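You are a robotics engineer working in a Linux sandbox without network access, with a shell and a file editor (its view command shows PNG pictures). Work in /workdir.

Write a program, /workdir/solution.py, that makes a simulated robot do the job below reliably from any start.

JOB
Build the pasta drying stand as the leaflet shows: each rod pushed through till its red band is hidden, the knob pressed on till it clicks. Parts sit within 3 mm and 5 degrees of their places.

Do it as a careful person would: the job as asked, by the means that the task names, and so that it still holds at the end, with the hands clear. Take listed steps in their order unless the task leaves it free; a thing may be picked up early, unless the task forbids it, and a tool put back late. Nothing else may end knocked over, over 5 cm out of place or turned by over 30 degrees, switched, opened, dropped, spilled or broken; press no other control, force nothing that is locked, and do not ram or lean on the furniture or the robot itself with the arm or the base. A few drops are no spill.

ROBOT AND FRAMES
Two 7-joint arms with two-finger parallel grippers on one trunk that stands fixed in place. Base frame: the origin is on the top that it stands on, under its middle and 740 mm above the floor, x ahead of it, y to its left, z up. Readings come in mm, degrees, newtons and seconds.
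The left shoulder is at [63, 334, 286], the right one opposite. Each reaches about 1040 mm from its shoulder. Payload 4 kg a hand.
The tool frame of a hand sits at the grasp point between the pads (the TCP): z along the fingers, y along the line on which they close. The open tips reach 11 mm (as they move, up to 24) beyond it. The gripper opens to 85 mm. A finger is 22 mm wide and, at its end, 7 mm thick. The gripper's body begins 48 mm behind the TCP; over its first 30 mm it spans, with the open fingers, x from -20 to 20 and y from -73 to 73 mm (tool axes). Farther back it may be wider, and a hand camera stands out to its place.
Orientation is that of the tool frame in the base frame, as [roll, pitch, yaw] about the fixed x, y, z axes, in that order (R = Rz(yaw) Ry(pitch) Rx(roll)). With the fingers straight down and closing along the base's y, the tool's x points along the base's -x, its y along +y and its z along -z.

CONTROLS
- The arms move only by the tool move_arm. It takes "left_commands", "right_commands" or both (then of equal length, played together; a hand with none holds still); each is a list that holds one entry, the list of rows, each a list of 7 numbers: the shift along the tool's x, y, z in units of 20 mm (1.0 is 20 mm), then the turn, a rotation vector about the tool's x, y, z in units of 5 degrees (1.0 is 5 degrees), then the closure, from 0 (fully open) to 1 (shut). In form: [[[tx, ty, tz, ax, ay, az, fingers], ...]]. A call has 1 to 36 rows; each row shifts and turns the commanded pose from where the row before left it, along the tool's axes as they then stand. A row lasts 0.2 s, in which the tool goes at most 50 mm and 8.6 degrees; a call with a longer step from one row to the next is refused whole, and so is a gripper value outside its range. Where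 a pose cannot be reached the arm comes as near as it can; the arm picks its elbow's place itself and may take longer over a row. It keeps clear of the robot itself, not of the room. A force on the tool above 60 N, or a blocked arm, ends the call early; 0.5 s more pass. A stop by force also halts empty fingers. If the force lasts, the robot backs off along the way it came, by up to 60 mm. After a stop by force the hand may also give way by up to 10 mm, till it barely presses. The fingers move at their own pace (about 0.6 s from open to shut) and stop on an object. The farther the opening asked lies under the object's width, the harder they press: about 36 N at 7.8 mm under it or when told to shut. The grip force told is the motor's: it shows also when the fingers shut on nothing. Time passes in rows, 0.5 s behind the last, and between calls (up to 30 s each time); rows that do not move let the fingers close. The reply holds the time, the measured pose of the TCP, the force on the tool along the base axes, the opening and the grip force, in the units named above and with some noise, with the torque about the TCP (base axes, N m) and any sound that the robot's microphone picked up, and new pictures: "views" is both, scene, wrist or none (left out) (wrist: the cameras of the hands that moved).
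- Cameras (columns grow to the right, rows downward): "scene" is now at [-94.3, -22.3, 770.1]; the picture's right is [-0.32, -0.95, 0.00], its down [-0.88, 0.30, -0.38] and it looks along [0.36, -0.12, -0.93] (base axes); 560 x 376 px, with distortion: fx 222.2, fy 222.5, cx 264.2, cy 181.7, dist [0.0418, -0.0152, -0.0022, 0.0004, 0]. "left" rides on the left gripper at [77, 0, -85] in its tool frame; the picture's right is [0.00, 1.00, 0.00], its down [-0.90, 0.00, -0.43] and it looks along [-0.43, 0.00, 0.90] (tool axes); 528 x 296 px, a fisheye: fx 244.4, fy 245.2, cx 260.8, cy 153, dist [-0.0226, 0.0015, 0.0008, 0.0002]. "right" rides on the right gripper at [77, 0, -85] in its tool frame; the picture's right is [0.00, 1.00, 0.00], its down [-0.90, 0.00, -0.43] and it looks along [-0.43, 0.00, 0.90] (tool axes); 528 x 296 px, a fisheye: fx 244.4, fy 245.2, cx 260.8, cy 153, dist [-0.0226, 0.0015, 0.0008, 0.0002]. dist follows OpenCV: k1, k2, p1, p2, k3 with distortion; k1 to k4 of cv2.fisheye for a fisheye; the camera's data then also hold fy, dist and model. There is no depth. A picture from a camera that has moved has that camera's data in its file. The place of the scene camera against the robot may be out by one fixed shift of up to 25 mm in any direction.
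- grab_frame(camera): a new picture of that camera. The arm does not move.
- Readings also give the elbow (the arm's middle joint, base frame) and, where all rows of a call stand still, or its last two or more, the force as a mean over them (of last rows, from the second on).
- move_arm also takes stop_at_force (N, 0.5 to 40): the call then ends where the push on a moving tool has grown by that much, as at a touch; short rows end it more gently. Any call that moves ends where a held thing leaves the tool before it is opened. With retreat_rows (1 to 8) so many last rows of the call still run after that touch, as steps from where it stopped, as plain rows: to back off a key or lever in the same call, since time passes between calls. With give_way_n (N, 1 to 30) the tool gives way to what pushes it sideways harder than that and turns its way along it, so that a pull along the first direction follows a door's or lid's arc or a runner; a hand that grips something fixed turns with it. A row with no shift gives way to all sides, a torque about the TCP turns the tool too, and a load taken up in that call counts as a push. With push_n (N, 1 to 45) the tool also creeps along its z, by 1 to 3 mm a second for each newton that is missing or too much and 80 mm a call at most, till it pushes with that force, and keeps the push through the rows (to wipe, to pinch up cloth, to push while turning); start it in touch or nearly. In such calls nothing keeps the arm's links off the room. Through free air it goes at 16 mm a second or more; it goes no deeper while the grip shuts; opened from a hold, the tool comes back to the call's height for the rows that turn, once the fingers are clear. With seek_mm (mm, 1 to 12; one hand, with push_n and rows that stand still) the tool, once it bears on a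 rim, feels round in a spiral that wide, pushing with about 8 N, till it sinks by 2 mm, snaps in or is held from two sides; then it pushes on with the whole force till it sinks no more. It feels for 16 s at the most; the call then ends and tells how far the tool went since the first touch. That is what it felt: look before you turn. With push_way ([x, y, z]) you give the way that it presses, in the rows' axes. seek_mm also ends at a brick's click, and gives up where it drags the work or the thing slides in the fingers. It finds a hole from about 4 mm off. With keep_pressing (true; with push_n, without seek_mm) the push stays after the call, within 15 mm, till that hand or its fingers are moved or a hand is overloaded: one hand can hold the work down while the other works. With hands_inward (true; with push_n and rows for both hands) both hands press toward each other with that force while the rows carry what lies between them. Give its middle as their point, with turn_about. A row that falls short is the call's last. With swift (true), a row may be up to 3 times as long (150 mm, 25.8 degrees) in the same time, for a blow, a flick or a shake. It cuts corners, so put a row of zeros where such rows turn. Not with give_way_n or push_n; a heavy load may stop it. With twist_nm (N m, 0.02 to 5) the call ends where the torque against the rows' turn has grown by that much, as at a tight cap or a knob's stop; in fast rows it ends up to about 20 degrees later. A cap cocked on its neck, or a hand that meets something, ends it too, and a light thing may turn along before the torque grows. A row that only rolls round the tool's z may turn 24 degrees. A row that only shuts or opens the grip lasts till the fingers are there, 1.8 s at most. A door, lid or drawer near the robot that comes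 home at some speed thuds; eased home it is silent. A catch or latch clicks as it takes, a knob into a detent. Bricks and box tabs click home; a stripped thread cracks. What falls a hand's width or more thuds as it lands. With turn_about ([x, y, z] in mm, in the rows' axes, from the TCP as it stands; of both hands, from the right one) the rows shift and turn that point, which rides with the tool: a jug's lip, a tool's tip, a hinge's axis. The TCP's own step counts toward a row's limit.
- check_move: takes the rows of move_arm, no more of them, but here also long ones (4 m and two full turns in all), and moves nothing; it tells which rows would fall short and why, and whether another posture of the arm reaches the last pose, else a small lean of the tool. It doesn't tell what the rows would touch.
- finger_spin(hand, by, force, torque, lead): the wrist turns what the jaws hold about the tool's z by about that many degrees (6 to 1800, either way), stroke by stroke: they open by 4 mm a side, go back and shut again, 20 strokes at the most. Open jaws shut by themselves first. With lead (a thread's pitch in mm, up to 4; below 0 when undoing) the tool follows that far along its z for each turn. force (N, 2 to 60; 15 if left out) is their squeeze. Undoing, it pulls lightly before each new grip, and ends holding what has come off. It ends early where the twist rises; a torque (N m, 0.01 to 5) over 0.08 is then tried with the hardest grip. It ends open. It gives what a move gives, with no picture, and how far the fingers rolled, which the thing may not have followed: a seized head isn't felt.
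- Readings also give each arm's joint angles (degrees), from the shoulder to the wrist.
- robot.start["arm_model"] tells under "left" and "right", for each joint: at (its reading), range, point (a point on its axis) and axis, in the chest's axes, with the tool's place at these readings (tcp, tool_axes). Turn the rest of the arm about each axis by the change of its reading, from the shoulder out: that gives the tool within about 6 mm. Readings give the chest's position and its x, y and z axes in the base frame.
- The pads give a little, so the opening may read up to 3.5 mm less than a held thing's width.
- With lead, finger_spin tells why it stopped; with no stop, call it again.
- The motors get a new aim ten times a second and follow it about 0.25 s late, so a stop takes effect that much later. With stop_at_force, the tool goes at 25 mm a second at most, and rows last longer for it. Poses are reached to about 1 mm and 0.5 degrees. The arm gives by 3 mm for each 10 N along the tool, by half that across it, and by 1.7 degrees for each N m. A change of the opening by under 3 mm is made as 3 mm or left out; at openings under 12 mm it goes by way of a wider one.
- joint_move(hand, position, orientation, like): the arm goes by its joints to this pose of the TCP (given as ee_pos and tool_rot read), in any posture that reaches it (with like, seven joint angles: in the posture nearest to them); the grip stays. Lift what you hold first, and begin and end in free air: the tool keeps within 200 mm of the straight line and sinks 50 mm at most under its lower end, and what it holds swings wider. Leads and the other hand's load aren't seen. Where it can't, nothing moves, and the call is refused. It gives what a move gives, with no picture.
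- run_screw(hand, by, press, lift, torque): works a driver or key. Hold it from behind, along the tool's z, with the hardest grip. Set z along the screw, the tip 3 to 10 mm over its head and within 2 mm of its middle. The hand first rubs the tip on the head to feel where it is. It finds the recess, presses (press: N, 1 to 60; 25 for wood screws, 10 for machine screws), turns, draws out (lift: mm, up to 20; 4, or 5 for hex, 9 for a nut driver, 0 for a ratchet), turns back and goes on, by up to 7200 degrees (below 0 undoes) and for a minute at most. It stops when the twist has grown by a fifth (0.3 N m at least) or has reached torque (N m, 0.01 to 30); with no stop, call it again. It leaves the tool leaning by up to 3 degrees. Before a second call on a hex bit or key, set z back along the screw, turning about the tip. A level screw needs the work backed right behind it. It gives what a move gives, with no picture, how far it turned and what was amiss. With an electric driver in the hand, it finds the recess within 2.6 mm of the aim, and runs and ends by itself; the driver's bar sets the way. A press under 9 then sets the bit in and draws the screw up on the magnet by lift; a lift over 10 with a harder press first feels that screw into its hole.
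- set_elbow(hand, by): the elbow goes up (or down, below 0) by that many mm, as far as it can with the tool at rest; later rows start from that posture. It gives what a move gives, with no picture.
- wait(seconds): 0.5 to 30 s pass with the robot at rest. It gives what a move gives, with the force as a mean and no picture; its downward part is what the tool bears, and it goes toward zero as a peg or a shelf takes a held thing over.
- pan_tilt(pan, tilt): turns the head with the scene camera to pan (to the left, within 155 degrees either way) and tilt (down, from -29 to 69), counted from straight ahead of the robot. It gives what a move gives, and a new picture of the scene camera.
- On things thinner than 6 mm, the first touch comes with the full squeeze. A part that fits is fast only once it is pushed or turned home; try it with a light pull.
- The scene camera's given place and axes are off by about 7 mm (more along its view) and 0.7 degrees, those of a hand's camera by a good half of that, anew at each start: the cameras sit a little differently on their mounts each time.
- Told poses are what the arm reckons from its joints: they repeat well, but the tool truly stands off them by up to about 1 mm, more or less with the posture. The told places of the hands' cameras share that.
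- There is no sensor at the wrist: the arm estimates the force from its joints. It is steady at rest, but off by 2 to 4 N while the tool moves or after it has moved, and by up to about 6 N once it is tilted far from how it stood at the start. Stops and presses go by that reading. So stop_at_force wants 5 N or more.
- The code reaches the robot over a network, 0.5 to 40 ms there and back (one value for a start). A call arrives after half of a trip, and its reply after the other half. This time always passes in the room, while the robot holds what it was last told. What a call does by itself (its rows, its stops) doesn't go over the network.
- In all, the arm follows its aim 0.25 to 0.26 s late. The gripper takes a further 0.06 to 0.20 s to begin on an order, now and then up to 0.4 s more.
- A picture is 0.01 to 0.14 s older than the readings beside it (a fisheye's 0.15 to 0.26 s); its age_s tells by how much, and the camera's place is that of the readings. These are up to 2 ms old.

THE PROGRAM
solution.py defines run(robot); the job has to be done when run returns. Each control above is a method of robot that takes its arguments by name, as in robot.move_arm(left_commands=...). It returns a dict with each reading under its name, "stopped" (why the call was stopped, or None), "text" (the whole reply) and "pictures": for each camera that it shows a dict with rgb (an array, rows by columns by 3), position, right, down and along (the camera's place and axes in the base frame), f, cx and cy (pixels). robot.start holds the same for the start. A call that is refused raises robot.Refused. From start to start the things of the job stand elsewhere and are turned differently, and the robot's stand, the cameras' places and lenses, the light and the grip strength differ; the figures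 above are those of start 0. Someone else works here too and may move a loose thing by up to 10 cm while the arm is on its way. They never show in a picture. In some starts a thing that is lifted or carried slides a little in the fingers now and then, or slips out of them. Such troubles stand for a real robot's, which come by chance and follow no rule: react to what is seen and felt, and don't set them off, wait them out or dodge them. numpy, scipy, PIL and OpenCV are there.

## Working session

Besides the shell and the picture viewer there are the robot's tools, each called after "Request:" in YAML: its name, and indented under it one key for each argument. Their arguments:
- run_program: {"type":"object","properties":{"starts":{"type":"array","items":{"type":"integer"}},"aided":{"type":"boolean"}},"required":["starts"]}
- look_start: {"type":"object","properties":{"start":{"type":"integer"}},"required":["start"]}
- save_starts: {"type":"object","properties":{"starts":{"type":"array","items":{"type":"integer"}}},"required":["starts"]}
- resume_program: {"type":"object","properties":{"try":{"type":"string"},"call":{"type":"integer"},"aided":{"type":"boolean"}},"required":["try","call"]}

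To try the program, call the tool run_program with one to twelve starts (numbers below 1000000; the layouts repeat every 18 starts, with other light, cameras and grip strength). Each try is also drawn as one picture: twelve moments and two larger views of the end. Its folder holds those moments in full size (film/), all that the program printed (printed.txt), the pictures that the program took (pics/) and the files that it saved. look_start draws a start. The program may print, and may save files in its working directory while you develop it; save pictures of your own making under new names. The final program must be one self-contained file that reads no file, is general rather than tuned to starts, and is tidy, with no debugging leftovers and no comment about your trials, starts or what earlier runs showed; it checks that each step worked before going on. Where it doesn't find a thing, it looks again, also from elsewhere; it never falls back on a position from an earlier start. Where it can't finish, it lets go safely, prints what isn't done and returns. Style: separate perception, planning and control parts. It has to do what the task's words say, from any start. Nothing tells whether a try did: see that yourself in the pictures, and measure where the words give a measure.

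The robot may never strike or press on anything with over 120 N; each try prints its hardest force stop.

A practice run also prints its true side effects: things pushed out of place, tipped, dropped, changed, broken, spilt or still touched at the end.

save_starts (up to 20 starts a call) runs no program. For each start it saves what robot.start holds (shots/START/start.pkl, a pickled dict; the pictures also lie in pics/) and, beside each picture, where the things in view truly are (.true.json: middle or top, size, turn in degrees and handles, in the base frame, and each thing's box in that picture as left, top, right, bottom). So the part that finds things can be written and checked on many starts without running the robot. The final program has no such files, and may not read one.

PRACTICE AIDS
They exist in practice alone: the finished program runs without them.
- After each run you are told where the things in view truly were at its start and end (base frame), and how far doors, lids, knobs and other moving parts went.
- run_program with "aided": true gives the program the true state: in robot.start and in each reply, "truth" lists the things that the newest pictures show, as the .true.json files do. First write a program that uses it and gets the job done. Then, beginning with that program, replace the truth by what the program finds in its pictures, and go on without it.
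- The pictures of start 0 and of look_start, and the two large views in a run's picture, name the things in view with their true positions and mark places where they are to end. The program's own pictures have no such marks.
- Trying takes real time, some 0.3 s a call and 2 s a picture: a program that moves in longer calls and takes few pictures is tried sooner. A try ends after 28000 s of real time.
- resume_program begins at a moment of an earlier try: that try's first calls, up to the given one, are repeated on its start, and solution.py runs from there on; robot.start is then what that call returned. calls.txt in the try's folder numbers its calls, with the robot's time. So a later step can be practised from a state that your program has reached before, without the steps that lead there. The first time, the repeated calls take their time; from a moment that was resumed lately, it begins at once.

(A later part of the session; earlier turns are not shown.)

```bash
cd /workdir; cat tmp/t7.py; cat src/f_plan.py
```

```text
__name__='x'
exec(open('/workdir/fake.py').read())
def debug(*a): pass
_print=print
def print(*a): 
    if str(a[0]).startswith(('At step','Not done')): _print(*a)
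import sys
SHOW='-s' in sys.argv
tot=[]
for n in [int(a) for a in sys.argv[1:] if a!='-s']:
    job=fake_job(n); R=job.rig.robot; rec=[]
    def note(side,T):
        h=getattr(job,side)
        if h.part: rec.append((len(job.world.built),h.part.name[0],*apply(T,h.part.centre)))
    _ma=R.move_arm; _jm=R.joint_move
    def move_arm(**k):
        side='left' if 'left_commands' in k else 'right'; T=R.T[side]
        for row in k[side+'_commands'][0]:
            T=T@pose(np.array(row[:3])*20,rotation(np.array(row[3:6])*5))
            if np.linalg.norm(row[:3])>0.7 or np.linalg.norm(row[3:6])>0.7: note(side,T)
        return _ma(**k)
    def joint_move(hand,**k):
        q0=R.q[hand]; r=_jm(hand,**k)
        for q in np.linspace(q0,R.q[hand],2+int(np.abs(q0-R.q[hand]).max()/6)): note(hand,R.ch[hand].forward(q)[0])
        return r
    R.move_arm,R.joint_move=move_arm,joint_move
    job.build(); g=job.world.ground
    inside=Raster.distance(~g.top)-Raster.distance(g.top)
    P=np.array([r[2:] for r in rec]); d=Raster.at(inside,P); st=np.array([r[0] for r in rec]); kinds=np.array([r[1] for r in rec])
    T=Raster.places[g.top]
    _print(n,'table x<',T[:,0].max(),'y',T[:,1].min(),T[:,1].max(),'site',job.world.site[:2],'rows',len(d),'out',(d<0).sum(),'<60',(d<60).sum(),'zmax',P[:,2].max().round(),'t',round(R.t),
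        ' '.join(f'{k}{s}:{d[(st==s)&(kinds==k)].min():.0f}' for s,k in dict.fromkeys(zip(st,kinds)) if d[(st==s)&(kinds==k)].min()<60))
    tot.append((len(d),(d<0).sum(),(d<60).sum(),(d<100).sum()))
_print(np.sum(tot,0))

# =============================================================================
# Planning: what is known
# =============================================================================

HOVER = 90.0            # how far back from a grip the hand takes its last look
LIFT = 65.0             # how far a part is lifted before it is carried off
SWEEP = 140.0           # radius that the feet need when the stand is turned
CANOPY = 235.0          # radius within which the stand's rods hinder an upright hand
HOLD_OPENING = 58.0     # of the hand that comes to steady the post

HALF_TURN = pose(axes=rotation(180 * Z))
UPPER_ON_LOWER = pose(axes=rotation(90 * Z))
POST_ON_LOWER = pose(Bar.HEIGHT * Z)
KNOB_ON_POST = pose((Post.LENGTH + Knob.DEPTH) * Z)


class World:
    """What is known of the table and the parts."""

    def __init__(self, hands):
        self.hands = hands
        self.ground = Ground()
        self.loose = []         # parts that lie about or are being carried
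        self.built = []         # parts of the stand, in the leaflet's order
        self.site = None        # where the stand is built
        self.tried = []         # tool poses of the grips tried in the present step

    def all_of(self, kind):
        return [part for part in self.loose + self.built if isinstance(part, kind)]

    def the(self, kind):
        if not self.all_of(kind):
            raise Trouble(f"the {kind.name} cannot be found")
        return self.all_of(kind)[0]

    def loose_ones(self, kind):
        parts = [part for part in self.loose if isinstance(part, kind)]
        if not parts:
            raise Trouble(f"a {kind.name} is missing")
        return parts

    def add(self, part):
        """Notes that a part now belongs to the stand."""
        self.loose.remove(part)
        self.built.append(part)

    def move_stand(self, member, place):
        motion = place @ inverse(member.pose)
        for part in self.built:
            part.pose = motion @ part.pose

    def settle_stand(self):
        """Notes that the stand, with no hand on it, is upright and has its parts in place."""
        post = self.the(Post)
        lower = frame(post.pose[:3, 3] * [1, 1, 0], Z, post.pose[:3, 0])
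        upright = lower @ POST_ON_LOWER
        places = [lower, lower @ UPPER_ON_LOWER, upright, *(upright @ hole for hole in Post.holes),
                  upright @ KNOB_ON_POST]
        for part, place in zip(self.built, places):
            part.pose = place
        post.filled = min(len(self.built) - 3, len(Post.holes))

    def capsules(self, without=()):
        """Capsules that cover the parts which no hand carries."""
        return np.vstack([np.zeros((0, 7))] + [part.capsules_at(part.pose) for part in self.loose + self.built
                                               if not part.carrier and part not in without])

    def space(self, hand, opening=None, without=(), alone=False):
        """The space of a hand; alone leaves out the other arm, which can be moved away."""
        other = next(other for other in self.hands if other is not hand)
        spheres = other.column() if alone and not other.busy else other.spheres()
        capsules = [self.capsules(without), np.hstack([spheres[:, :3], spheres])]
        if other.part:
            capsules.append(other.part.capsules_at(other.pose @ other.part.pose))
        load = hand.part.capsules_at(hand.part.pose) if hand.part and hand.part not in without else ()
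        return Space(hand.chain, np.vstack(capsules), self.ground,
                     hand.opening if opening is None else opening, load)

    def room_map(self, without=()):
        """How far each cell of the table is from anything."""
        return np.minimum(self.ground.to_border, Raster.distance(Raster.under(self.capsules(without))))


# =============================================================================
# Planning: grips
# =============================================================================

def backed(tool, distance):
    return tool @ pose(-distance * Z)


def picking(tool):
    """The tool's poses before, at and after a grip."""
    raised = shifted(tool, 30 * Z)
    return backed(tool, HOVER), tool, raised, backed(raised, LIFT - 30)


def placing(tool):
    """The tool's poses before, at and after setting a part down."""
    return shifted(tool, LIFT * Z), tool, backed(tool, 60)


class Grip:
    """A way to take hold of a part that lies on the table."""

    def __init__(self, part, point, along, lean, roll, depths, openings, cost):
        """The fingers close across along, the camera's side; they lean toward it and roll round it.

        depths are the least and the best length of finger beyond the point.
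        """
        tool = frame(point, -Z, along)
        tool = turned(tool, roll * tool[:3, 0], point) @ pose(axes=rotation(-lean * Y))
        corners = [(x, side * (opening / 2 + rim), finger_reach(opening))
                   for x in (-8, 8) for side in (-1, 1) for rim in (0, 6)
                   for opening in (part.width, max(openings))]
        tool = backed(tool, finger_reach(part.width) - depths[1])
        rise = max(0.0, (apply(tool, corners)[:, 2].min() - 1.3) / tool[2, 2])
        self.possible = depths[1] - rise >= depths[0]
        self.hold = inverse(backed(tool, rise)) @ part.pose     # the part in the tool frame
        self.part, self.openings, self.cost = part, openings, cost + 0.5 * rise
        self.opening = self.posture = None

    @property
    def tool(self):
        return self.tool_for(self.part.pose)

    def tool_for(self, place):
        return place @ inverse(self.hold)


def bar_grips(bar, offsets):
    """offsets maps the distance from the bar's middle, on the camera's side, to a cost."""
    for (offset, cost), way, lean in itertools.product(offsets.items(), (1, -1), (0, 12, -12, 24, -24)):
        along = way * bar.pose[:3, 0]
        yield Grip(bar, bar.centre + offset * along, along, lean, 0, (6, 11), (74, 66, 60),
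                   cost + 0.6 * abs(lean))


def post_grips(post, ways=(1,)):
    """The camera is on the side of the holes for way 1, and of the tenon for way -1."""
    for height, way, lean, roll in itertools.product((135, 115, 155), ways, (0, 12, -12, 24),
                                                     (0, 12, -12, 24, -24)):
        yield Grip(post, apply(post.pose, height * Z), way * post.pose[:3, 2], lean, roll, (10, 19),
                   (62, 54, 48), 0.15 * abs(height - 135) + 0.3 * abs(lean) + 0.4 * abs(roll))


def rod_grips(rod, offsets, leans):
    """offsets maps the distance from the rod's middle, on the camera's side, to a cost."""
    for (offset, cost), way, lean in itertools.product(offsets.items(), (1, -1), leans):
        along = way * rod.pose[:3, 2]
        yield Grip(rod, rod.centre + offset * along, along, lean, 0, (3.5 - 0.1 * abs(lean), 8.5),
                   (36, 29, 22, 18), cost + 0.8 * abs(lean))


def rod_end_grips(rod):
    """Grips on either end of a rod in the stand, leaning out of the fan."""
    for way, side, lean in itertools.product((1, -1), (1, -1), (30, 45, 15, 60, 0)):
        outward = way * rod.pose[:3, 2]
        yield Grip(rod, rod.centre + 135 * outward, side * outward, side * lean, 0, (3.5, 8.5), (29, 22),
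                   0.2 * abs(lean - 35))


def knob_grips(knob, turns, lowest=-90):
    """turns are the angles between the camera's side and the knob's top.

    With the knob upright, the hand is to come from at least lowest degrees above the level.
    """
    top = knob.pose[:3, 2]
    tilt = np.degrees(np.arcsin(np.clip(top[2], -1, 1)))
    for turn, lean, roll in itertools.product(turns, (20, 10, 0, 28, -12, -22, 38, 50), (0, 12, -12, 22, -22)):
        way = 1 if abs(turn) < 90 else -1
        if lean + tilt > lowest:
            yield Grip(knob, knob.centre, heading(azimuth_of(top) + turn), way * lean, roll, (8, 14),
                       (60, 52, 44), 0.3 * abs(lean + tilt - 15) + 0.6 * abs(roll) + 0.05 * abs(turn))


def assembly_grips(part):
    """The grips with which a part can be put into the stand."""
    if isinstance(part, Bar):
        return bar_grips(part, {-44: 0, -62: 5, 44: 30 if isinstance(part, UpperBar) else 2})
    if isinstance(part, Rod):
        return rod_grips(part, {128: 0, 115: 6}, (0, 10, -10))
    return post_grips(part) if isinstance(part, Post) else knob_grips(part, (0, 180), -5)


def carrying_grips(part):
    """The grips with which a part can be moved about the table."""
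    if isinstance(part, Bar):
        return bar_grips(part, {-44: 0, 44: 2, -70: 6, 70: 8})
    if isinstance(part, Rod):
        return rod_grips(part, {-45: 0, 45: 3, 85: 6, -85: 6, 125: 9, -125: 12}, (0, 10, -10, 20, -20))
    if isinstance(part, Post):
        return post_grips(part, (1, -1))
    return knob_grips(part, (0, 180, 40, -40, 140, -140))


def hands_for(world, part):
    """The hands that may put a part into the stand; while a rod goes in, the left one holds the post."""
    return world.hands[1:] if isinstance(part, Rod) else world.hands


def fingers_fit(world, hand, grip, tool, without, least=1.5):
    """The widest of a grip's openings that leaves good room beside the fingers, else the narrowest.

    Returns None if even that one leaves less than the least room on the way to the tool pose.
    """
    tools = [backed(tool, back) for back in (0, 12, 30, 55)]
    for opening in grip.openings:
        room = world.space(hand, opening, without, alone=True).hand_gap(tools, table=False).min()
        if room > 7:
            break
    return opening if room > least else None


def reach_for(world, hand, grip):
    """Whether this hand can take the grip; if so, its opening and posture are noted."""
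    tool = grip.tool
    grip.opening = fingers_fit(world, hand, grip, tool, [grip.part])
    space = world.space(hand, OPEN, [grip.part], alone=True)
    path = picking(tool)
    if grip.opening is None or space.hand_gap([path[0], path[-1]]).min() < 10:
        return False
    grip.posture = space.posture_for(path, hand.joints)
    return grip.posture is not None


def reach_down(world, hand, grip, place):
    """Whether the hand can set its part down at this place."""
    tool = grip.tool_for(place)
    if next(hand.chain.postures(tool), None) is None:
        return False
    touched = [grip.part] + [part for part in world.built if isinstance(part, Post)]
    space = world.space(hand, without=[grip.part], alone=True)
    if fingers_fit(world, hand, grip, tool, touched) is None:
        return False
    posture = space.posture_for(placing(tool), grip.posture)
    return posture is not None and hand.chain.room(posture) > 7


def detour(world, hand, tool):
    """The cost of reaching past the standing post."""
    ends = np.array([[hand.chain.shoulder], [tool[:3, 3]]]) * [1, 1, 0]
    return 0.1 * max(0.0, 220 - segment_distances(world.site, *ends)[0]) if len(world.built) > 2 else 0.0


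def plan_carry(world, hands, grips, places=(None,)):
    """The cheapest hand, grip and place for a part, or None; the best places come first."""
    options = []
    for hand, grip in itertools.product(hands, list(grips)):
        first = next(hand.chain.postures(grip.tool), None) if grip.possible else None
        if first is not None:
            strain = (0.04 * abs(first[6]) + 0.3 * max(0, 25 - hand.chain.room(first))
                      + 0.4 * max(0, 55 - abs(first[3])) + (len(hands) > 1) * detour(world, hand, grip.tool))
            tried = sum(far < 25 and turn < 18 for far, turn in
                        (separation(grip.tool, tool) for tool in world.tried))
            options.append((grip.cost + strain + 8 * tried, hand, grip))
    for _, hand, grip in sorted(options, key=lambda option: option[0])[:70]:
        if reach_for(world, hand, grip):
            for place in places:
                if place is None or reach_down(world, hand, grip, place):
                    return hand, grip, place
    return None


# =============================================================================
# Planning: places
# =============================================================================

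def choose_site(world):
    """The middle of the stand: within reach of both arms, with as little to clear away as can be."""
    left, right = (np.linalg.norm(Raster.places - hand.chain.shoulder[:2], axis=-1)
                   for hand in world.hands)
    ahead = Raster.places[..., 0]
    cost = 0.08 * np.abs(left - 1.45 * right) + 0.06 * np.abs(ahead - 310)
    cost += 2.0 * np.maximum(SWEEP + 12 - world.ground.to_border, 0)
    cost += 30.0 * np.maximum(SWEEP - world.ground.to_border, 0)
    cost += 3.0 * (np.maximum(left - 600, 0) + np.maximum(350 - left, 0) + np.maximum(right - 480, 0)
                   + np.maximum(260 - right, 0) + np.maximum(240 - ahead, 0))
    for part in world.loose:
        gap = Raster.distance(Raster.under(part.capsules_at(part.pose)))
        if isinstance(part, (Rod, Knob)):
            cost += 30 * (gap < keep_off(part) + 3)
        elif isinstance(part, UpperBar):
            cost += 0.4 * np.maximum(100 - gap, 0)
    return np.r_[Raster.places[np.unravel_index(cost.argmin(), cost.shape)], 0.0]


def keep_off(part):
    """How far from the stand's middle a waiting part has to lie."""
    return CANOPY - Knob.RADIUS if isinstance(part, Knob) else SWEEP + 4


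def gap_to_site(world, part):
    capsules = part.capsules_at(part.pose)
    return (segment_distances(world.site, capsules[:, :3], capsules[:, 3:6]) - capsules[:, 6]).min()


def footprint_room(room, part, places):
    """How much room a part would have at each of these poses."""
    spheres = spheres_along(part.capsules, 0.4)
    places = np.asarray(places)
    centres = spheres[:, :3] @ places[:, :3, :3].transpose(0, 2, 1) + places[:, None, :3, 3]
    return (Raster.at(room, centres) - spheres[:, 3]).min(1)


def lower_bar_places(world, bar):
    """Poses of the lower bar at the site that suit the post's hand and leave room for the upper bar."""
    best = azimuth_of(world.site - world.hands[0].chain.shoulder) + 32
    places = np.array([frame(world.site, Z, heading(best + turn + half))
                       for turn in (0, -10, 10, -20, 20, -30) for half in (0, 180)])
    upper = world.the(UpperBar)
    fits = ((footprint_room(world.room_map([bar]), bar, places) > 6)
            & (footprint_room(world.room_map([bar, upper]), bar, places @ UPPER_ON_LOWER) > 3))
    return list(places[fits])


def assembly_places(world, part):
    """The poses in the stand that a part may take."""
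    if isinstance(part, LowerBar):
        return lower_bar_places(world, part)
    if isinstance(part, Knob):
        seat = world.the(Post).pose @ KNOB_ON_POST
        return [seat @ pose(axes=rotation(turn * Z)) for turn in range(0, 360, 15)]
    seat = world.the(LowerBar).pose @ (UPPER_ON_LOWER if isinstance(part, UpperBar) else POST_ON_LOWER)
    return [seat, seat @ HALF_TURN]


def neighbours(world, part):
    """The loose parts that lie next to this one, the nearest first."""
    own = spheres_along(part.capsules_at(part.pose), 0)
    gaps = {other: sphere_gap(own, spheres_along(other.capsules_at(other.pose), 0))
            for other in world.loose if other is not part}
    return sorted((other for other in gaps if gaps[other] < 30), key=gaps.get)


def covered(world, part):
    """Whether another loose part lies across this one."""
    own = spheres_along(part.capsules_at(part.pose), 0)
    others = spheres_along(world.capsules(without=[part, *world.built]), 0)
    offsets = others[:, None, :3] - own[:, :3]
    return bool(((np.linalg.norm(offsets[..., :2], axis=-1) < others[:, 3:]) & (offsets[..., 2] > 5)).any())


def plan_assembly(world, parts):
    """Hand, grip and place for putting one of these like parts into the stand, or None."""
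    grips = [grip for part in parts for grip in assembly_grips(part)]
    if isinstance(parts[0], Rod):
        for grip in grips:      # the rods next to the stand go first, before its fan grows over them
            grip.cost += 0.06 * min(gap_to_site(world, grip.part), 600) + 80 * covered(world, grip.part)
        return plan_carry(world, hands_for(world, parts[0]), grips)
    return plan_carry(world, world.hands, grips, assembly_places(world, parts[0]))


def lying_flat(part):
    """The part's pose when it lies on the bare table at the origin, turned as it is now."""
    if isinstance(part, Bar):
        return frame((0, 0, 0), Z, part.pose[:3, 0])
    axis = part.pose[:3, 2]
    level = heading(azimuth_of(axis))
    turn = unit(np.cross(axis, level)) * np.degrees(np.arccos(np.clip(axis @ level, -1, 1)))
    flat = pose(axes=rotation(turn) @ part.pose[:3, :3])
    return shifted(flat, part.width / 2 * Z - apply(flat, part.middle))


def spare_places(world, part):
    """Free places on the table, off the stand's site, where a part can wait; the best first."""
    from_site = np.linalg.norm(Raster.places - world.site[:2], axis=-1) - keep_off(part) + 6
    room = np.minimum(world.room_map([part]), from_site)
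    cells = Raster.places[::4, ::4][room[::4, ::4] > part.width / 2 + 10]
    turns = np.arange(-180, 180, 45 if isinstance(part, Knob) else 10)
    places = np.tile([pose(axes=rotation(turn * Z)) @ lying_flat(part) for turn in turns], (len(cells), 1, 1))
    places[:, :2, 3] += np.repeat(cells, len(turns), axis=0)
    clear = footprint_room(room, part, places)
    middles = np.repeat(cells, len(turns), axis=0)
    reach = np.min([np.abs(np.linalg.norm(middles - hand.chain.shoulder[:2], axis=1) - 370)
                    for hand in hands_for(world, part)], axis=0)
    cost = (0.03 * np.linalg.norm(middles - part.centre[:2], axis=1) + 0.03 * np.abs(np.tile(turns, len(cells)))
            + np.maximum(28 - clear, 0) + 0.15 * np.maximum(reach - 130, 0)
            + 0.3 * np.maximum(170 - middles[:, 0], 0)
            + 0.4 * np.maximum(70 - Raster.at(Raster.distance(~world.ground.top), middles), 0))
    chosen = []
    for place in places[clear > 9][np.argsort(cost[clear > 9])[:4000]]:
        if all(far > 45 or turn > 35 for far, turn in (separation(place, other) for other in chosen)):
            chosen.append(place)
            yield place


def stand_to_come(world):
    """The post and its fan of rods, as they will stand at the end."""
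    last = azimuth_of(Post.holes[-1][:3, 2])
    post = Post(frame(world.site, Z, heading(entry_azimuth(world) - last)) @ POST_ON_LOWER)
    return [post, *(Rod(post.pose @ hole) for hole in Post.holes)]


def handy(world, part, place):
    """Whether the part can be taken from this place when its turn comes."""
    later, part = copy.copy(world), copy.copy(part)
    later.loose = [other for other in world.loose if other.pose is not part.pose] + [part]
    part.pose = place
    if isinstance(part, (Rod, Knob)):
        later.built = world.built[:2] + stand_to_come(world)
    grips = [grip for grip in assembly_grips(part) if grip.cost < 14]
    places = assembly_places(world, part) if isinstance(part, Post) and len(world.built) == 2 else (None,)
    return plan_carry(later, hands_for(world, part), grips, places) is not None


def plan_aside(world, part):
    """Hand, grip and place for moving a part to where it is handy, or None."""
    places = (place for place in itertools.islice(spare_places(world, part), 80) if handy(world, part, place))
    for _ in range(5):
        plan = plan_carry(world, world.hands, carrying_grips(part), list(itertools.islice(places, 4)))
        if plan:
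            return plan
    return None


# =============================================================================
# Planning: viewpoints
# =============================================================================

# Survey views as eye, target and azimuth of the picture's top, for the left and the right hand.
SURVEY = ([((270, 130, 450), (220, 130, 0), -172), ((300, 290, 380), (260, 300, 0), -90),
           ((400, 230, 360), (270, 210, 0), 0)],
          [((270, -570, 450), (230, -570, 0), -178), ((330, -280, 380), (260, -230, 0), -90),
           ((400, -430, 360), (260, -430, 0), 0)])


def viewpoints(target, azimuths, elevations, distances):
    """Tool poses whose camera looks at the target, the likeliest first."""
    for distance, elevation, azimuth, roll in itertools.product(distances, elevations, azimuths,
                                                                (0, 180, 90, -90)):
        way = np.cos(np.radians(elevation)) * heading(azimuth) + np.sin(np.radians(elevation)) * Z
        yield camera_pose(target + distance * way, target, rotation(roll * way) @ -heading(azimuth))


def viewpoints_like(eye, target, azimuth):
    """The tool pose for a survey view, and others that can stand in for it."""
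    for rise, shift, turn in itertools.product((0, 80, 160), (0 * X, 90 * X, 90 * Y, -90 * Y), (0, 90, -90)):
        yield camera_pose(eye + rise * Z + shift, target, heading(azimuth + turn))


def views_of_fan(world, hand, elevation):
    """Tool poses for a picture of all rods of the stand."""
    middle = apply(world.the(Post).pose, Post.holes[4][:3, 3])
    azimuths = azimuth_of(hand.chain.shoulder - middle) + np.array([0, 40, -40, 90, -90, 180])
    return viewpoints(middle, azimuths, (elevation,), (340, 380))


def rank_viewpoints(world, hand, tools, keenness):
    """The best few of these tool poses that are free; keenness weighs their order against the arm's way."""
    space = world.space(hand, alone=True)
    tools = np.array(list(tools)).reshape(-1, 4, 4)
    options = []
    for rank, tool in enumerate(tools[space.hand_gap(tools) > 22]):
        if len(options) > 3 and keenness * rank > min(cost for cost, _ in options):
            break
        q = next(hand.chain.postures(tool), None)
        if q is not None and space.limb_gap(q)[0] > 22:
            options.append((joint_distance(q, hand.joints) + 4 * max(0, 20 - hand.chain.room(q))
                            + keenness * rank, tool))
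    return [tool for _, tool in sorted(options, key=lambda option: option[0])[:4]]


def parking_poses(hand):
    """Tool poses in which a hand is out of the other one's way."""
    for azimuth, reach, height in itertools.product((22, 42, 60), (440, 520), (240, 380)):
        way = heading(azimuth * np.sign(hand.chain.shoulder[1]))
        yield frame(hand.chain.shoulder * [1, 1, 0] + reach * way + height * Z, -Z, way)


# =============================================================================
# Planning: threading the rods
# =============================================================================

def entry_azimuth(world):
    """The side of the stand from which the right hand pushes the rods in."""
    return azimuth_of(world.hands[1].chain.shoulder - world.site) + 75


def entry_side(seat, azimuth):
    """Of the two ways along a hole, the one nearer to this azimuth."""
    return seat[:3, 2] * np.sign(seat[:3, 2] @ heading(azimuth))


def post_holds(post, hole, exit_azimuth):
    """Tool poses that steady the post above a hole, with the camera on that hole; the best first."""
    options = []
    for aside, tilt, rise, back in itertools.product((45, 36, -45, -36, 27), (40, 46),
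                                                     (45, 36, 27, 18), (6, 12)):
        if hole[2, 3] + rise < Post.LENGTH + 1:
            way = np.cos(np.radians(tilt)) * heading(exit_azimuth + aside) + np.sin(np.radians(tilt)) * Z
            tool = backed(frame(apply(post.pose, hole[:3, 3] + rise * Z), -way, -Z), back)
            options.append((45 - abs(aside) + 12 * (aside < 0) + tilt - 0.4 * rise + 0.7 * back, tool))
    return [tool for _, tool in sorted(options, key=lambda option: option[0])]


def turn_needed(world, hole):
    """By how much the stand has to be turned for this hole to face the right hand."""
    return wrap(entry_azimuth(world) - azimuth_of((world.the(Post).pose @ hole)[:3, 2]), 180)


def choose_hold(world, hand, hole, turn):
    """Tool poses for taking the post and turning the stand, such that the rod's way stays free."""
    post = world.the(Post)
    seat, outward = apply(post.pose, hole[:3, 3]), heading(entry_azimuth(world) - turn)
    way = np.r_[seat + 330 * outward, seat - 160 * outward, Rod.RADIUS]
    stand = np.vstack([way, *(part.capsules_at(part.pose) for part in world.built if part is not post)])
    free = world.space(hand, HOLD_OPENING, without=world.built, alone=True)
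    for tool in post_holds(post, hole, azimuth_of(-outward)):
        gaps = [Space(hand.chain, stand, world.ground, opening).hand_gap([tool, backed(tool, 25)]).min()
                for opening in (post.width, HOLD_OPENING)]
        path = [backed(tool, 55), tool, *(turned(tool, share * turn * Z, seat) for share in (0.5, 1))]
        if (min(gaps) > 3.5 and free.hand_gap(path).min() > 25
                and free.posture_for(path, hand.joints) is not None):
            return path
    raise Trouble("the left hand finds no hold on the post")


def threaded(centre, outward, hold):
    """The tool pose, above a rod that is held like this, which has it at the centre, pointing outward."""
    in_hand = frame(hold[:3, 3], hold[:3, 2] * np.sign(hold[0, 2]), -Z)
    return frame(centre, outward, Z) @ inverse(in_hand)
```

```bash
cd /workdir; cat src/g_hand.py; cat src/d_kin.py
```

```text
# =============================================================================
# Control: one arm
# =============================================================================

class Hand:
    """One arm with its gripper and camera."""

    def __init__(self, rig, side):
        self.rig, self.side = rig, side
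        self.chain = Chain(rig.reading, side)
        self.aim = self.pose                # the pose that the arm was last told
        self.closure = 0.0
        self.camera = Camera(side)
        self.part = None                    # the part that it carries
        self.origin = None                  # the tool pose at which it took that part
        self.steadying = False              # whether it holds the stand

    def read(self, name):
        return np.array(self.rig.reading[f"{self.side}_{name}"], float)

    @property
    def pose(self):
        axes = Rotation.from_euler("xyz", self.read("tool_rot"), degrees=True).as_matrix()
        return pose(self.read("ee_pos"), axes)

    @property
    def joints(self):
        return self.read("joint angles")

    @property
    def opening(self):
        return float(self.read("gripper_width"))

    @property
    def force(self):
        return self.read("ft_force")

    @property
    def busy(self):
        return bool(self.part or self.steadying)

    def holds(self, part):
        return -5.0 < self.opening - part.width < 2.5

    def picture(self):
        picture = self.rig.robot.grab_frame(camera=self.side)["pictures"][self.side]
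        screens = [spheres_along(MAST)]
        screens += [hand.spheres(-95 if hand is self else -np.inf) for hand in self.rig.hands]
        tools = {hand.side: hand.pose for hand in self.rig.hands}
        return View(picture, self.camera, tools, np.vstack(screens))

    def column(self):
        """Spheres that cover the arm's fixed base."""
        return spheres_along([[*self.chain.shoulder[:2], 30, *self.chain.shoulder, 54]], 0.6)

    def spheres(self, behind=-np.inf):
        """Spheres that cover the whole arm, with the hand as far back along the tool as given."""
        return np.vstack([arm_spheres(self.chain, self.joints, self.opening, behind), self.column()])

    def play(self, poses, rest=0, **options):
        """Goes through the poses, one a row.  Returns why it stopped early, or None."""
        poses = [*poses, *[poses[-1] if len(poses) else self.aim] * rest]
        start = self.aim
        for first in range(0, len(poses), 36):
            batch = [self.aim, *poses[first:first + 36]]
            steps = [inverse(a) @ b for a, b in itertools.pairwise(batch)]
            rows = [[*(step[:3, 3] / 20).tolist(), *(rotation_vector(step[:3, :3]) / 5).tolist(),
                     self.closure] for step in steps]
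            reply = self.rig.call("move_arm", **{f"{self.side}_commands": [rows]}, **options)
            self.aim = batch[-1]
            far, turn = separation(self.aim, self.pose)
            if reply["stopped"] or far > 14 or turn > 6:
                debug("  stop", self.side, reply["stopped"], far, turn, self.force, self.opening, reply["time"])
                self.aim = self.pose
                return reply["stopped"] or "it fell short"
        if separation(start, self.aim)[0] > 30 and np.linalg.norm(self.force) < 5:
            self.aim = between(self.aim, self.pose, 0.25)
        return None

    def slide(self, *targets, speed=150.0, rest=0, **options):
        """Straight moves of the tool; speed is in mm a second."""
        poses, here = [], self.aim
        for target in targets:
            far, turn = separation(here, target)
            count = 1 + int(max(far / (0.2 * speed), turn / min(8.0, 0.08 * speed)))
            poses += [between(here, target, (i + 1) / count) for i in range(count)]
            here = target
        return self.play(poses, rest, **options)

    def feel_to(self, target, force, speed=25.0, rest=0):
        """Slides to the target unless something is in the way.  Returns whether it got there.

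        The force is only estimated, so a touch counts when it is felt twice.
        """
        for _ in range(2):
            stopped = self.slide(target, speed=speed, rest=rest, stop_at_force=force)
            if not stopped or "blocked" in stopped:
                return not stopped
        return separation(self.pose, target)[0] < 1.5

    def settle_at(self, target, way):
        """Slides to the target, and makes up for what the arm falls short along this direction."""
        aim = target
        for _ in range(4):
            self.slide(aim, speed=25, rest=2)
            error = (self.pose[:3, 3] - target[:3, 3]) @ way
            debug("  settle", error)
            if abs(error) < 0.45:
                return
            aim = shifted(aim, -0.8 * np.clip(error, -2, 2) * way)

    def set_opening(self, opening, rest=3):
        """Without rows of rest, the fingers move along with the next move."""
        self.closure = float(np.clip(1 - opening / OPEN, 0, 1))
        self.play([], rest)

    def squeeze(self, part):
        self.set_opening(part.width - 11 if part.width > 20 else 0, 4)

    def squeeze_gently(self, part):
        """Meets the part in small steps, so that it gets no jolt."""
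        for spare in (6, 3, 0, -3, -6, -12):
            self.set_opening(part.width + spare, 1)

    def swing(self, target, q):
        """Goes by the joints to the target and the posture q, in shorter stages where refused."""
        stride = 80.0
        for _ in range(30):
            share = min(1.0, stride / (np.abs(q - self.joints).max() + 1e-6))
            stage = self.joints + share * (q - self.joints)
            tool = target if share == 1 else self.chain.forward(stage)[0]
            try:
                stopped = self.rig.call("joint_move", hand=self.side, like=stage.tolist(),
                                        position=tool[:3, 3].tolist(),
                                        orientation=roll_pitch_yaw(tool[:3, :3]))["stopped"]
            except Trouble:
                debug("  refused", self.side, stage.round(), stride)
                stride = min(stride, np.abs(q - self.joints).max()) / 2.5
                if stride < 4:
                    break
                continue
            debug("  swing", self.side, stage.round(), stopped)
            self.aim = self.pose if stopped else tool
            if stopped or share == 1:
                return stopped
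        return "it found no way"

    def travel(self, space, route, targets, rest=0):
        """Follows a route of postures to the first target, ready to slide through the others.

        A leg is made as rows of tool moves where these bring the arm to about the planned
        posture, and else by the joints.
        """
        poses, here, stopped = [], self.joints, None
        ends = [*self.chain.forward(route)[0][1:-1], targets[0]]
        for station, end in zip(route[1:], ends):
            leg = self.rows_along(here, station, poses[-1] if poses else self.aim, end)
            arrival = space.track(here, leg, agility=0.2)
            if arrival is not None and joint_distance(arrival, station) < 55:
                poses, here = poses + leg, arrival
            else:
                stopped = stopped or self.play(poses) or self.swing(end, station)
                poses, here = [], self.joints
        stopped = stopped or self.play(poses, rest)
        if not stopped and (self.chain.room(self.joints) < 4 or not space.can_follow(self.joints, targets[1:])):
            stopped = self.swing(targets[0], route[-1]) or self.play([], rest)
        if stopped:
            raise Trouble(f"the {self.side} arm was stopped on its way ({stopped})")

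    def rows_along(self, q0, q1, begin, end):
        """Tool poses, a row apart, along a straight line of the joints; eased at both ends."""
        share = np.linspace(0, 1, 41)
        tools = self.chain.forward(q0 + share[:, None] * (q1 - q0))[0]
        costs = [max(far / 44, turn / 7.6) for far, turn in map(separation, tools, tools[1:])]
        progress = np.r_[0, np.cumsum(costs)]
        count = int(np.ceil(progress[-1])) + 1
        sizes = np.ones(count)
        sizes[[0, -1]] = 0.5
        marks = np.interp(np.cumsum(sizes) / sizes.sum() * progress[-1], progress, share)
        marks[-1] = 1.0
        first, last = inverse(tools[0]) @ begin, inverse(tools[-1]) @ end
        tools = self.chain.forward(q0 + marks[:, None] * (q1 - q0))[0]
        return [tool @ between(first, last, mark) for tool, mark in zip(tools, marks)]


class Rig:
    """The robot: its two hands, its latest readings and what it has heard."""

    def __init__(self, robot):
        self.robot, self.reading = robot, robot.start
        self.clicks = 0
        self.hands = self.left, self.right = Hand(self, "left"), Hand(self, "right")

    def call(self, control, **arguments):
        try:
            self.reading = getattr(self.robot, control)(**arguments)
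        except self.robot.Refused as refusal:
            raise Trouble(f"the robot refused a move ({refusal})") from refusal
        self.clicks += any(line.startswith("heard") and ("snap" in line or "click" in line)
                           for line in self.reading["text"].splitlines())
        debug_reply(self.reading)
        return self.reading

    def other(self, hand):
        return self.right if hand is self.left else self.left


# =============================================================================
# Planning: kinematics
# =============================================================================

class Chain:
    """Forward and inverse kinematics of one arm."""

    def __init__(self, start, side):
        model = start["arm_model"][side]
        chest = pose(start["chest position"], np.array(start["chest axes"]).T)
        self.limits = np.array(model["range"], float)
        self.points = apply(chest, model["point"])
        self.axes = unit(np.array(model["axis"]) @ chest[:3, :3].T)
        self.tool = chest @ pose(model["tcp"], np.array(model["tool_axes"]).T)
        upright = self.forward(-np.array(model["at"], float))
        self.tool, self.points, self.axes = upright
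        self.tool = frame(self.tool[:3, 3], self.tool[:3, 2], self.tool[:3, 0])
        self.shoulder = np.array([*self.points[0, :2], self.points[1, 2]])
        heights = [*self.points[[1, 3, 5], 2], self.tool[2, 3]]
        self.upper_arm, self.forearm, self.hand = np.diff(heights)
        self.signs = np.sign(self.axes[:, 1] + self.axes[:, 2])

    def forward(self, q):
        """Tool pose, joint points and joint axes; q may be a stack of postures."""
        q = np.asarray(q, float)
        stack = np.radians(q.reshape(-1, 7))
        turns = Rotation.from_rotvec((stack[..., None] * self.axes).reshape(-1, 3))
        turns = turns.as_matrix().reshape(-1, 7, 3, 3)
        links = np.tile(np.eye(4), (len(stack), 7, 1, 1))
        links[..., :3, :3] = turns
        links[..., :3, 3] = self.points - np.einsum("njab,jb->nja", turns, self.points)
        for j in range(1, 7):
            links[:, j] = links[:, j - 1] @ links[:, j]
        points = np.einsum("njab,jb->nja", links[..., :3, :3], self.points) + links[..., :3, 3]
        axes = np.einsum("njab,jb->nja", links[..., :3, :3], self.axes)
        result = links[:, 6] @ self.tool, points, axes
        return tuple(r[0] for r in result) if q.ndim == 1 else result

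    def jacobian(self, q):
        """The tool pose, and the tool's shift (in units of 300 mm) and turn by each joint."""
        tool, points, axes = self.forward(q)
        return tool, np.vstack([np.cross(axes, tool[:3, 3] - points).T / 300, axes.T])

    def follow(self, q, target):
        """The posture near q that reaches the target, or None."""
        q = np.array(q, float)
        for _ in range(25):
            tool, J = self.jacobian(q)
            error = np.r_[(target[:3, 3] - tool[:3, 3]) / 300,
                          np.radians(rotation_vector(target[:3, :3] @ tool[:3, :3].T))]
            if np.linalg.norm(error) < 5e-4:
                return q
            step = np.degrees(J.T @ np.linalg.solve(J @ J.T + 2e-4 * np.eye(6), error))
            q += step * min(1.0, 15 / np.abs(step).max())
        return None

    def room(self, q):
        """How far the nearest joint is from its end."""
        return float(np.minimum(q - self.limits[:, 0], self.limits[:, 1] - q).min())

    def agility(self, q):
        """How readily the tool moves in its worst direction; near 0, joints would whirl round."""
        return np.linalg.svd(self.jacobian(q)[1], compute_uv=False)[-1]

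    def postures(self, target):
        """Elbow-up postures that reach the target, the most relaxed first."""
        line = target[:3, 3] - self.hand * target[:3, 2] - self.shoulder
        reach, a, b = np.linalg.norm(line), self.upper_arm, self.forearm
        if not 245 < reach < a + b - 12:
            return
        line = line / reach
        up = unit(Z - line * line[2])
        lift = np.arccos((a * a + reach * reach - b * b) / (2 * a * reach))
        guesses = []
        for swivel in (0, 15, -15, 30, -30, 45, -45):
            upper = np.cos(lift) * line + np.sin(lift) * rotation(line * swivel) @ up
            fore = unit(line * reach - upper * a)
            hinge = unit(np.cross(upper, fore))
            elbow = np.column_stack([np.cross(hinge, upper), hinge, upper])
            wrist = np.column_stack([np.cross(hinge, fore), hinge, fore])
            bend = np.degrees(np.arccos(upper @ fore))
            rest = wrist.T @ target[:3, :3] @ self.tool[:3, :3].T
            for flips in itertools.product((1, -1), repeat=2):
                q = self.signs * np.r_[zyz(elbow, flips[0]), bend, zyz(rest, flips[1])]
                if self.room(q) > 0 and max(abs(q[2]), abs(q[4])) < 125:
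                    cost = (abs(swivel) + 0.25 * (abs(q[2]) + abs(q[4]))
                            + 2 * max(0, 25 - self.room(q)))
                    guesses.append((cost, q))
        for _, guess in sorted(guesses, key=lambda g: g[0]):
            q = self.follow(guess, target)
            if q is not None and self.room(q) > 3:
                yield q


def zyz(matrix, flip):
    """Euler angles about z, y, z; flip is the sign of the middle one."""
    return np.degrees([np.arctan2(flip * matrix[1, 2], flip * matrix[0, 2]),
                       flip * np.arccos(np.clip(matrix[2, 2], -1, 1)),
                       np.arctan2(flip * matrix[2, 1], -flip * matrix[2, 0])])
```

```bash
cd /workdir; sed -n 1,420p src/h_job.py
```

```text
# =============================================================================
# Control: moving and looking
# =============================================================================

KIT = {LowerBar: 1, UpperBar: 1, Post: 1, Rod: 9, Knob: 1}
CREEP = 1.8             # a rod that is so far off centre is shifted back


class Observer:
    """Moves the hands through free air and keeps track of the parts."""

    def __init__(self, robot):
        self.rig = Rig(robot)
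        self.hands = self.left, self.right = self.rig.hands
        self.world = World(self.hands)

    def route(self, hand, tools):
        """The hand's space, and its route to the first tool pose or None."""
        space = self.world.space(hand)
        posture = space.posture_for(tools, hand.joints)
        return space, None if posture is None else space.path(hand.joints, posture)

    def try_to_go(self, hand, *tools, rest=0):
        """Takes a hand through free air to the first pose, ready to slide through the others."""
        other = self.rig.other(hand)
        goal = self.world.space(hand, alone=True).posture_for(tools, hand.joints)
        if goal is None:
            return False
        stops = [goal, *(hand.chain.follow(goal, tool) for tool in tools[1:])]
        needed = np.vstack([arm_spheres(hand.chain, q, OPEN) for q in stops if q is not None])
        if not other.busy and sphere_gap(other.spheres(), needed) < 25:
            self.park(other, needed)
        space, route = self.route(hand, tools)
        if not other.busy and (route is None or len(route) > 3):
            self.park(other, np.vstack([needed, hand.spheres()]))
            space, route = self.route(hand, tools)
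        if route:
            hand.travel(space, route, tools, rest)
        return bool(route)

    def go(self, hand, *tools, rest=0):
        if not self.try_to_go(hand, *tools, rest=rest):
            raise Trouble(f"the {hand.side} arm has no free path to {tools[0][:3, 3].round()}")

    def get_ready(self, hand, *tools):
        """After a change of aim: goes to the first pose unless the arm can slide through the others."""
        if not self.world.space(hand).can_follow(hand.joints, tools[1:]):
            debug("not ready", hand.side)
            self.go(hand, *tools, rest=2)

    def park(self, hand, needed):
        """Takes an empty hand aside, clear of these spheres, which the other arm needs."""
        space = self.world.space(hand)
        options = [(tool, q) for tool in parking_poses(hand)
                   if (q := space.posture_for([tool], hand.joints)) is not None and space.gap(q)[0] > 30]
        options.sort(key=lambda option: -min(sphere_gap(arm_spheres(hand.chain, option[1], OPEN), needed), 45))
        for tool, q in options[:3]:
            if np.linalg.norm(hand.pose[:3, 3] - tool[:3, 3]) < 40:
                return
            if route := space.path(hand.joints, q):
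                hand.travel(space, route, [tool])
                return

    def look(self, hand, tools, keenness=2.0):
        """A picture from the handiest of these tool poses, or None if none can be reached."""
        for tool in rank_viewpoints(self.world, hand, tools, keenness):
            if self.try_to_go(hand, tool, rest=2):
                return hand.picture()
        return None

    def look_from_two_sides(self, hand, point, elevations, distances):
        """Pictures of a point, about a right angle apart, by the hand that helps this one."""
        views, azimuths = [], azimuth_of(hand.pose[:3, 2]) + np.arange(-120, 121, 15)
        for _ in range(2):
            view = self.look(self.rig.other(hand), viewpoints(point, azimuths, elevations, distances), 1.0)
            if view is None:
                break
            views.append(view)
            debug(" view", view.eye - point)
            azimuths = azimuths[np.abs(np.abs(wrap(azimuths - azimuth_of(view.eye - point))) - 90) < 40]
        if not views:
            raise Trouble(f"the other hand cannot get a look at the {hand.part.name}")
        return views

    def overview(self):
        """Pictures of the whole table."""
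        views = []
        for hand, places in zip(self.hands, SURVEY):
            hand.set_opening(OPEN, 0)
            views += [self.look(hand, viewpoints_like(*place), 150.0) for place in places]
        return [view for view in views if view]

    def closer_views(self):
        """Yields pairs of nearer pictures, strip by strip of the table."""
        for y in (-150, -420, 120, -690, 390):
            hand = self.left if y > 0 else self.right
            views = [self.look(hand, viewpoints_like((x + 90, y + aside, 330), (x, y, 0), azimuth), 60.0)
                     for x, aside, azimuth in ((110, 60, 180), (370, -60, 0))]
            yield [view for view in views if view]

    def missing(self):
        return [kind for kind, count in KIT.items() if len(self.world.all_of(kind)) < count]

    def note_loose_parts(self, views):
        world = self.world
        wanted = {kind: count - sum(type(part) is kind for part in world.built) for kind, count in KIT.items()}
        found = find_parts(views, world.ground, [kind for kind in KIT if wanted[kind]])
        found.sort(key=lambda part: -part.rating)
        world.loose = [part for kind in KIT for part in [p for p in found if type(p) is kind][:wanted[kind]]]
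        debug("found", [(p.name[:5], *p.centre.round().astype(int).tolist(), round(float(p.rating), 2)) for p in world.loose])

    def find_loose_parts(self, views):
        """Notes the parts in these views, and adds more views while some are missing."""
        self.note_loose_parts(views)
        closer = self.closer_views()
        while self.missing() and (more := next(closer, None)) is not None:
            views += more
            self.note_loose_parts(views)

    def survey(self):
        """The first look: at the table, the cameras' mounts and the parts."""
        world, views = self.world, self.overview()
        calibrate(views)
        ground = Ground(views)
        ground.find_fixtures(views, [])
        world.ground = ground
        self.find_loose_parts(views)
        ground.find_fixtures(views, world.loose)

    def search(self):
        """Looks for all parts anew."""
        world = self.world
        if len(world.built) == 1:
            world.loose.append(world.built.pop())
        views = self.overview()
        if world.built:
            self.locate_stand(views)
        self.find_loose_parts(views)

    def locate_stand(self, views):
        """Finds the crossed foot bars, near their last place or anywhere; the rest of the stand follows."""
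        world = self.world
        lower = world.the(LowerBar)
        feet = find_feet(views, world.ground, world.built)
        if feet is None:
            views += next(self.closer_views())
            feet = find_feet(views, world.ground, world.built)
        if feet is None:
            raise Trouble("the stand cannot be found")
        debug("feet", d6(inverse(lower.pose) @ feet.pose), feet.rating)
        world.move_stand(lower, feet.pose)
        if np.linalg.norm(feet.pose[:3, 3] - world.site) > 25:
            world.site = feet.pose[:3, 3] * [1, 1, 0]


# =============================================================================
# Control: taking and setting down
# =============================================================================

class Handler(Observer):
    """Takes loose parts and sets them down."""

    def check_place(self, part, view):
        """Measures a loose part anew, where it is thought to lie."""
        seen = copy.copy(part)
        fit = Fit({seen: resting_slack(part) * [1, 1, 0.25, 0.3, 0.3, 1]}, [view], 9.0)
        debug("check", part.name, seen.centre - part.centre, sup(fit, seen))
        if not recognised(fit, seen):
            raise Trouble(f"the {part.name} is not where it was")
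        part.pose = seen.pose

    def take(self, hand, grip):
        """Picks a part up."""
        part = grip.part
        debug("take", part.name, hand.side, part.centre.round(), grip.cost, grip.opening, self.rig.reading["time"])
        self.world.tried.append(grip.tool)
        hand.set_opening(OPEN, 0)
        self.go(hand, *picking(grip.tool), rest=2)
        tool, centre = grip.tool, part.centre
        self.check_place(part, hand.picture())
        # A ball fits the fingers any way round.
        tool = hand.origin = shifted(tool, part.centre - centre) if isinstance(part, Knob) else grip.tool
        opening = fingers_fit(self.world, hand, grip, tool, [part], least=-0.5)
        if opening is None:
            raise Trouble(f"there is no room for the fingers at the {part.name}")
        self.get_ready(hand, *picking(tool))
        hand.set_opening(opening, 0)
        if hand.slide(backed(tool, 14 + part.width), speed=80, rest=1) or not hand.feel_to(tool, 7):
            hand.slide(backed(tool, HOVER))
            raise Trouble(f"the fingers met something at the {part.name}")
        hand.squeeze(part)
        if not hand.holds(part):
            debug("  opening", hand.opening)
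            hand.set_opening(opening)
            hand.slide(backed(tool, HOVER))
            raise Trouble(f"the fingers missed the {part.name}")
        part.pose, part.carrier, hand.part = inverse(tool) @ part.pose, hand.side, part
        if hand.slide(shifted(tool, 12 * Z), speed=40) or hand.slide(*picking(tool)[2:], speed=100, rest=2):
            raise Trouble(f"the {part.name} did not come along")
        self.check_hold(hand)

    def check_hold(self, hand):
        """Measures how a part lies in the hand that carries it.  Returns the picture."""
        part, view = hand.part, hand.picture()
        if not hand.holds(part):
            raise Trouble(f"the {part.name} has slipped out of the fingers")
        if isinstance(part, Knob):      # its ball hides the neck from this camera
            return view
        rated = []
        for slid in {0.0, lengthwise_shift(part, [view])}:
            for reach in (6.0, 14.0):
                seen = copy.copy(part)
                seen.pose = part.pose @ pose(slid * part.axis)
                fit = Fit({seen: np.multiply(held_slack(part), reach / 6)}, [view], reach)
                rating = fit.share(seen) + fit.share(seen, *marks_of(seen)) - 0.02 * reach - 0.1 * bool(slid)
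                debug(" hold", d6(seen.pose @ inverse(part.pose)), sup(fit, seen), hand.opening, rating)
                self.views = [view]
                rated.append((rating, slid, seen))
                if rating > 0.8:
                    break
        rating, slid, seen = max(rated, key=lambda item: item[0])
        if rating < 0.25 or abs(slid) > 15:
            raise Trouble(f"the {part.name} does not lie in the fingers as it should")
        part.pose = seen.pose
        return view

    def let_go(self, hand, opening, retreat=60.0):
        part, tool = hand.part, hand.pose
        hand.set_opening(opening, 3)
        if part:
            part.pose, part.carrier = tool @ part.pose, None
        hand.part, hand.steadying = None, False
        hand.slide(backed(hand.aim, retreat), speed=100, rest=2)

    def lower_onto_table(self, hand, tool, opening):
        if hand.feel_to(shifted(tool, 6 * Z), 7):
            hand.slide(shifted(tool, -1 * Z), speed=12, stop_at_force=7)
        if hand.pose[2, 3] - tool[2, 3] > 7:
            hand.slide(shifted(tool, LIFT * Z), speed=80)
            raise Trouble(f"something lies where the {hand.part.name} is to go")
        self.let_go(hand, opening, HOVER)

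    def set_down(self, hand, grip, place):
        """Lays the carried part on the table and measures where it lies."""
        part = hand.part
        self.go(hand, *placing(grip.tool_for(place)), rest=2)
        self.check_hold(hand)
        tool = grip.tool_for(place) if isinstance(part, Knob) else place @ inverse(part.pose)
        self.get_ready(hand, *placing(tool))
        opening = fingers_fit(self.world, hand, grip, tool, [part]) or min(grip.openings)
        self.lower_onto_table(hand, tool, opening)
        part.pose = place
        self.check_place(part, hand.picture())

    def move(self, part):
        """Moves a part to where it is handy.  Returns whether there was a way."""
        plan = plan_aside(self.world, part)
        if plan:
            debug("aside", part.name, apply(plan[2], part.middle))
            self.take(*plan[:2])
            self.set_down(*plan)
        return bool(plan)

    def put_aside(self, part):
        """Moves a part; where it is hemmed in, one of its neighbours goes first."""
        if not (self.move(part) or any(map(self.move, neighbours(self.world, part))) and self.move(part)):
            raise Trouble(f"there is no way to move the {part.name}")

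    def put_back(self, hand):
        """Returns the carried part to where it was taken, or else to any free place."""
        part, lying = hand.part, copy.copy(hand.part)
        lying.pose = hand.origin @ part.pose
        spare = (place @ inverse(part.pose) for place in itertools.islice(spare_places(self.world, lying), 20))
        if not isinstance(part, Rod):
            hand.slide(shifted(hand.aim, 40 * Z), speed=60)
        for tool in itertools.chain([hand.origin], spare):
            if self.try_to_go(hand, *placing(tool)):
                hand.slide(shifted(tool, 40 * Z), speed=60)
                self.lower_and_let_go(hand, tool)
                return
        raise Trouble(f"there is no way to put the {part.name} down")

    def lower_and_let_go(self, hand, tool):
        """Lowers the carried part to this tool pose, or till it bears on something."""
        hand.feel_to(tool, 7, speed=20)
        self.let_go(hand, hand.part.width + 12, HOVER)

    def note_losses(self):
        for hand in self.hands:
            hand.play([], 3 if hand.part else 0)
            if hand.part and not hand.holds(hand.part):
                debug("LOST", hand.part.name, hand.pose[:3, 3])
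                self.world.loose.remove(hand.part)
                hand.part = None

    def free_hands(self):
        """Lets go of everything, carefully."""
        for _ in range(3):
            self.note_losses()
            try:
                for hand in self.hands:
                    if hand.part:
                        self.put_back(hand)
            except Trouble as trouble:
                print(f"While putting a part back: {trouble}.")
        for hand in self.hands:
            if hand.part:
                spheres = spheres_along(hand.part.capsules_at(hand.pose @ hand.part.pose))
                self.lower_and_let_go(hand, shifted(hand.aim, -(spheres[:, 2] - spheres[:, 3]).min() * Z))
        if self.left.steadying:
            self.release_post()

    def release_post(self):
        self.let_go(self.left, HOLD_OPENING, 55)
        self.world.settle_stand()

    def pick_for_stand(self, kind):
        """Takes a part of this kind, after moving it if it lies badly.  Returns the plan."""
        world = self.world
        parts = world.loose_ones(kind)
        plan = plan_assembly(world, parts)
        if plan is None:
            self.put_aside(parts[len(world.tried) % len(parts)])
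            plan = plan_assembly(world, parts)
        if plan is None:
            raise Trouble(f"no hand can take the {kind.name} to the stand")
        self.take(*plan[:2])
        return plan


# =============================================================================
# Control: the steps of the job
# =============================================================================

class Builder(Handler):
    """Each step takes the stand further, or raises Trouble."""

    def __init__(self, robot):
        super().__init__(robot)
        self.clicked = False    # whether the knob has clicked home
        self.centred = False    # whether all rods were seen to be centred

    def clear_site(self):
        """Moves the parts that are in the stand's way, or that would be out of reach later."""
        world = self.world
        for part in world.loose:
            if isinstance(part, (Rod, Knob)) and gap_to_site(world, part) < keep_off(part) - 8:
                self.put_aside(part)
        for part in world.loose:
            if isinstance(part, Knob) and not handy(world, part, part.pose):
                self.move(part)
            elif isinstance(part, Rod) and world.built and plan_assembly(world, [part]) is None:
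                self.move(part)

    def lay_lower_bar(self):
        world = self.world
        bar = world.the(LowerBar)
        if world.site is None:
            world.site = choose_site(world)
            debug("site", world.site)
        self.clear_site()
        if not lower_bar_places(world, bar):
            self.put_aside(world.the(UpperBar))
        if not any(far < 12 and turn < 6 for far, turn in
                   (separation(bar.pose, place) for place in lower_bar_places(world, bar))):
            self.set_down(*self.pick_for_stand(LowerBar))
        world.add(bar)

    def lay_upper_bar(self):
        world = self.world
        lower, bar = world.the(LowerBar), world.the(UpperBar)
        hand, _, place = self.pick_for_stand(UpperBar)
        on_lower = inverse(lower.pose) @ place

        def measure():
            """The tool pose that has the bar in its place."""
            fit = Fit({bar: GRIPPED, lower: FLAT}, [hand.picture()], 6.0)
            debug(" upper", d6(inverse(lower.pose @ on_lower) @ hand.pose @ bar.pose), sup(fit, bar), sup(fit, lower))
            if not recognised(fit, bar) or fit.share(lower) < 0.3:
                raise Trouble("the foot bars are not where they were")
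            return lower.pose @ on_lower @ inverse(bar.pose)

        self.go(hand, *placing(place @ inverse(bar.pose)), rest=2)
        for _ in range(3):
            for height in (24, 19):
                tool = measure()
                hand.slide(shifted(tool, height * Z), speed=40, rest=2)
            hand.slide(shifted(tool, -Z), speed=10, stop_at_force=8, rest=2)
            try:
                far, turn = separation(measure() @ bar.pose, hand.pose @ bar.pose)
            except Trouble:
                far = turn = np.inf
            if far < 3 and turn < 3:
                self.let_go(hand, 70, 70)
                bar.pose = lower.pose @ on_lower
                world.add(bar)
                return
            hand.slide(shifted(hand.aim, 50 * Z), speed=40, rest=2)
        raise Trouble("the upper foot bar does not go into its notch")

    def line_up(self, hand, views, slack, seat, height):
        """Holds the carried part at this height over its seat.  Returns the tool pose at the seat.

        slack names the parts to be measured, and seat() gives the pose that the part is to take.
        """
        part = hand.part
        for reach in (8.0, 3.0):
            before = part.pose
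            fit = Fit({part: held_slack(part), **slack}, views, reach, among=[part, *self.world.built[2:]])
            debug(" line", d6(part.pose @ inverse(before)), d6(inverse(seat()) @ hand.pose @ part.pose), [sup(fit, p) for p in fit.parts])
            tenon_missed = isinstance(part, Post) and fit.share(part, TIP) < 0.19
            if tenon_missed or min(map(fit.share, fit.parts)) < 0.25:
                raise Trouble(f"the {part.name} and its place cannot be made out")
            tool = seat() @ inverse(part.pose)
            self.get_ready(hand, *placing(tool))
            space = self.world.space(hand, without=[part, *slack])
            debug("  gap", space.hand_gap(tool))
            if space.hand_gap(tool)[0] < -3 or hand.slide(shifted(tool, height * Z), speed=40, rest=2):
```

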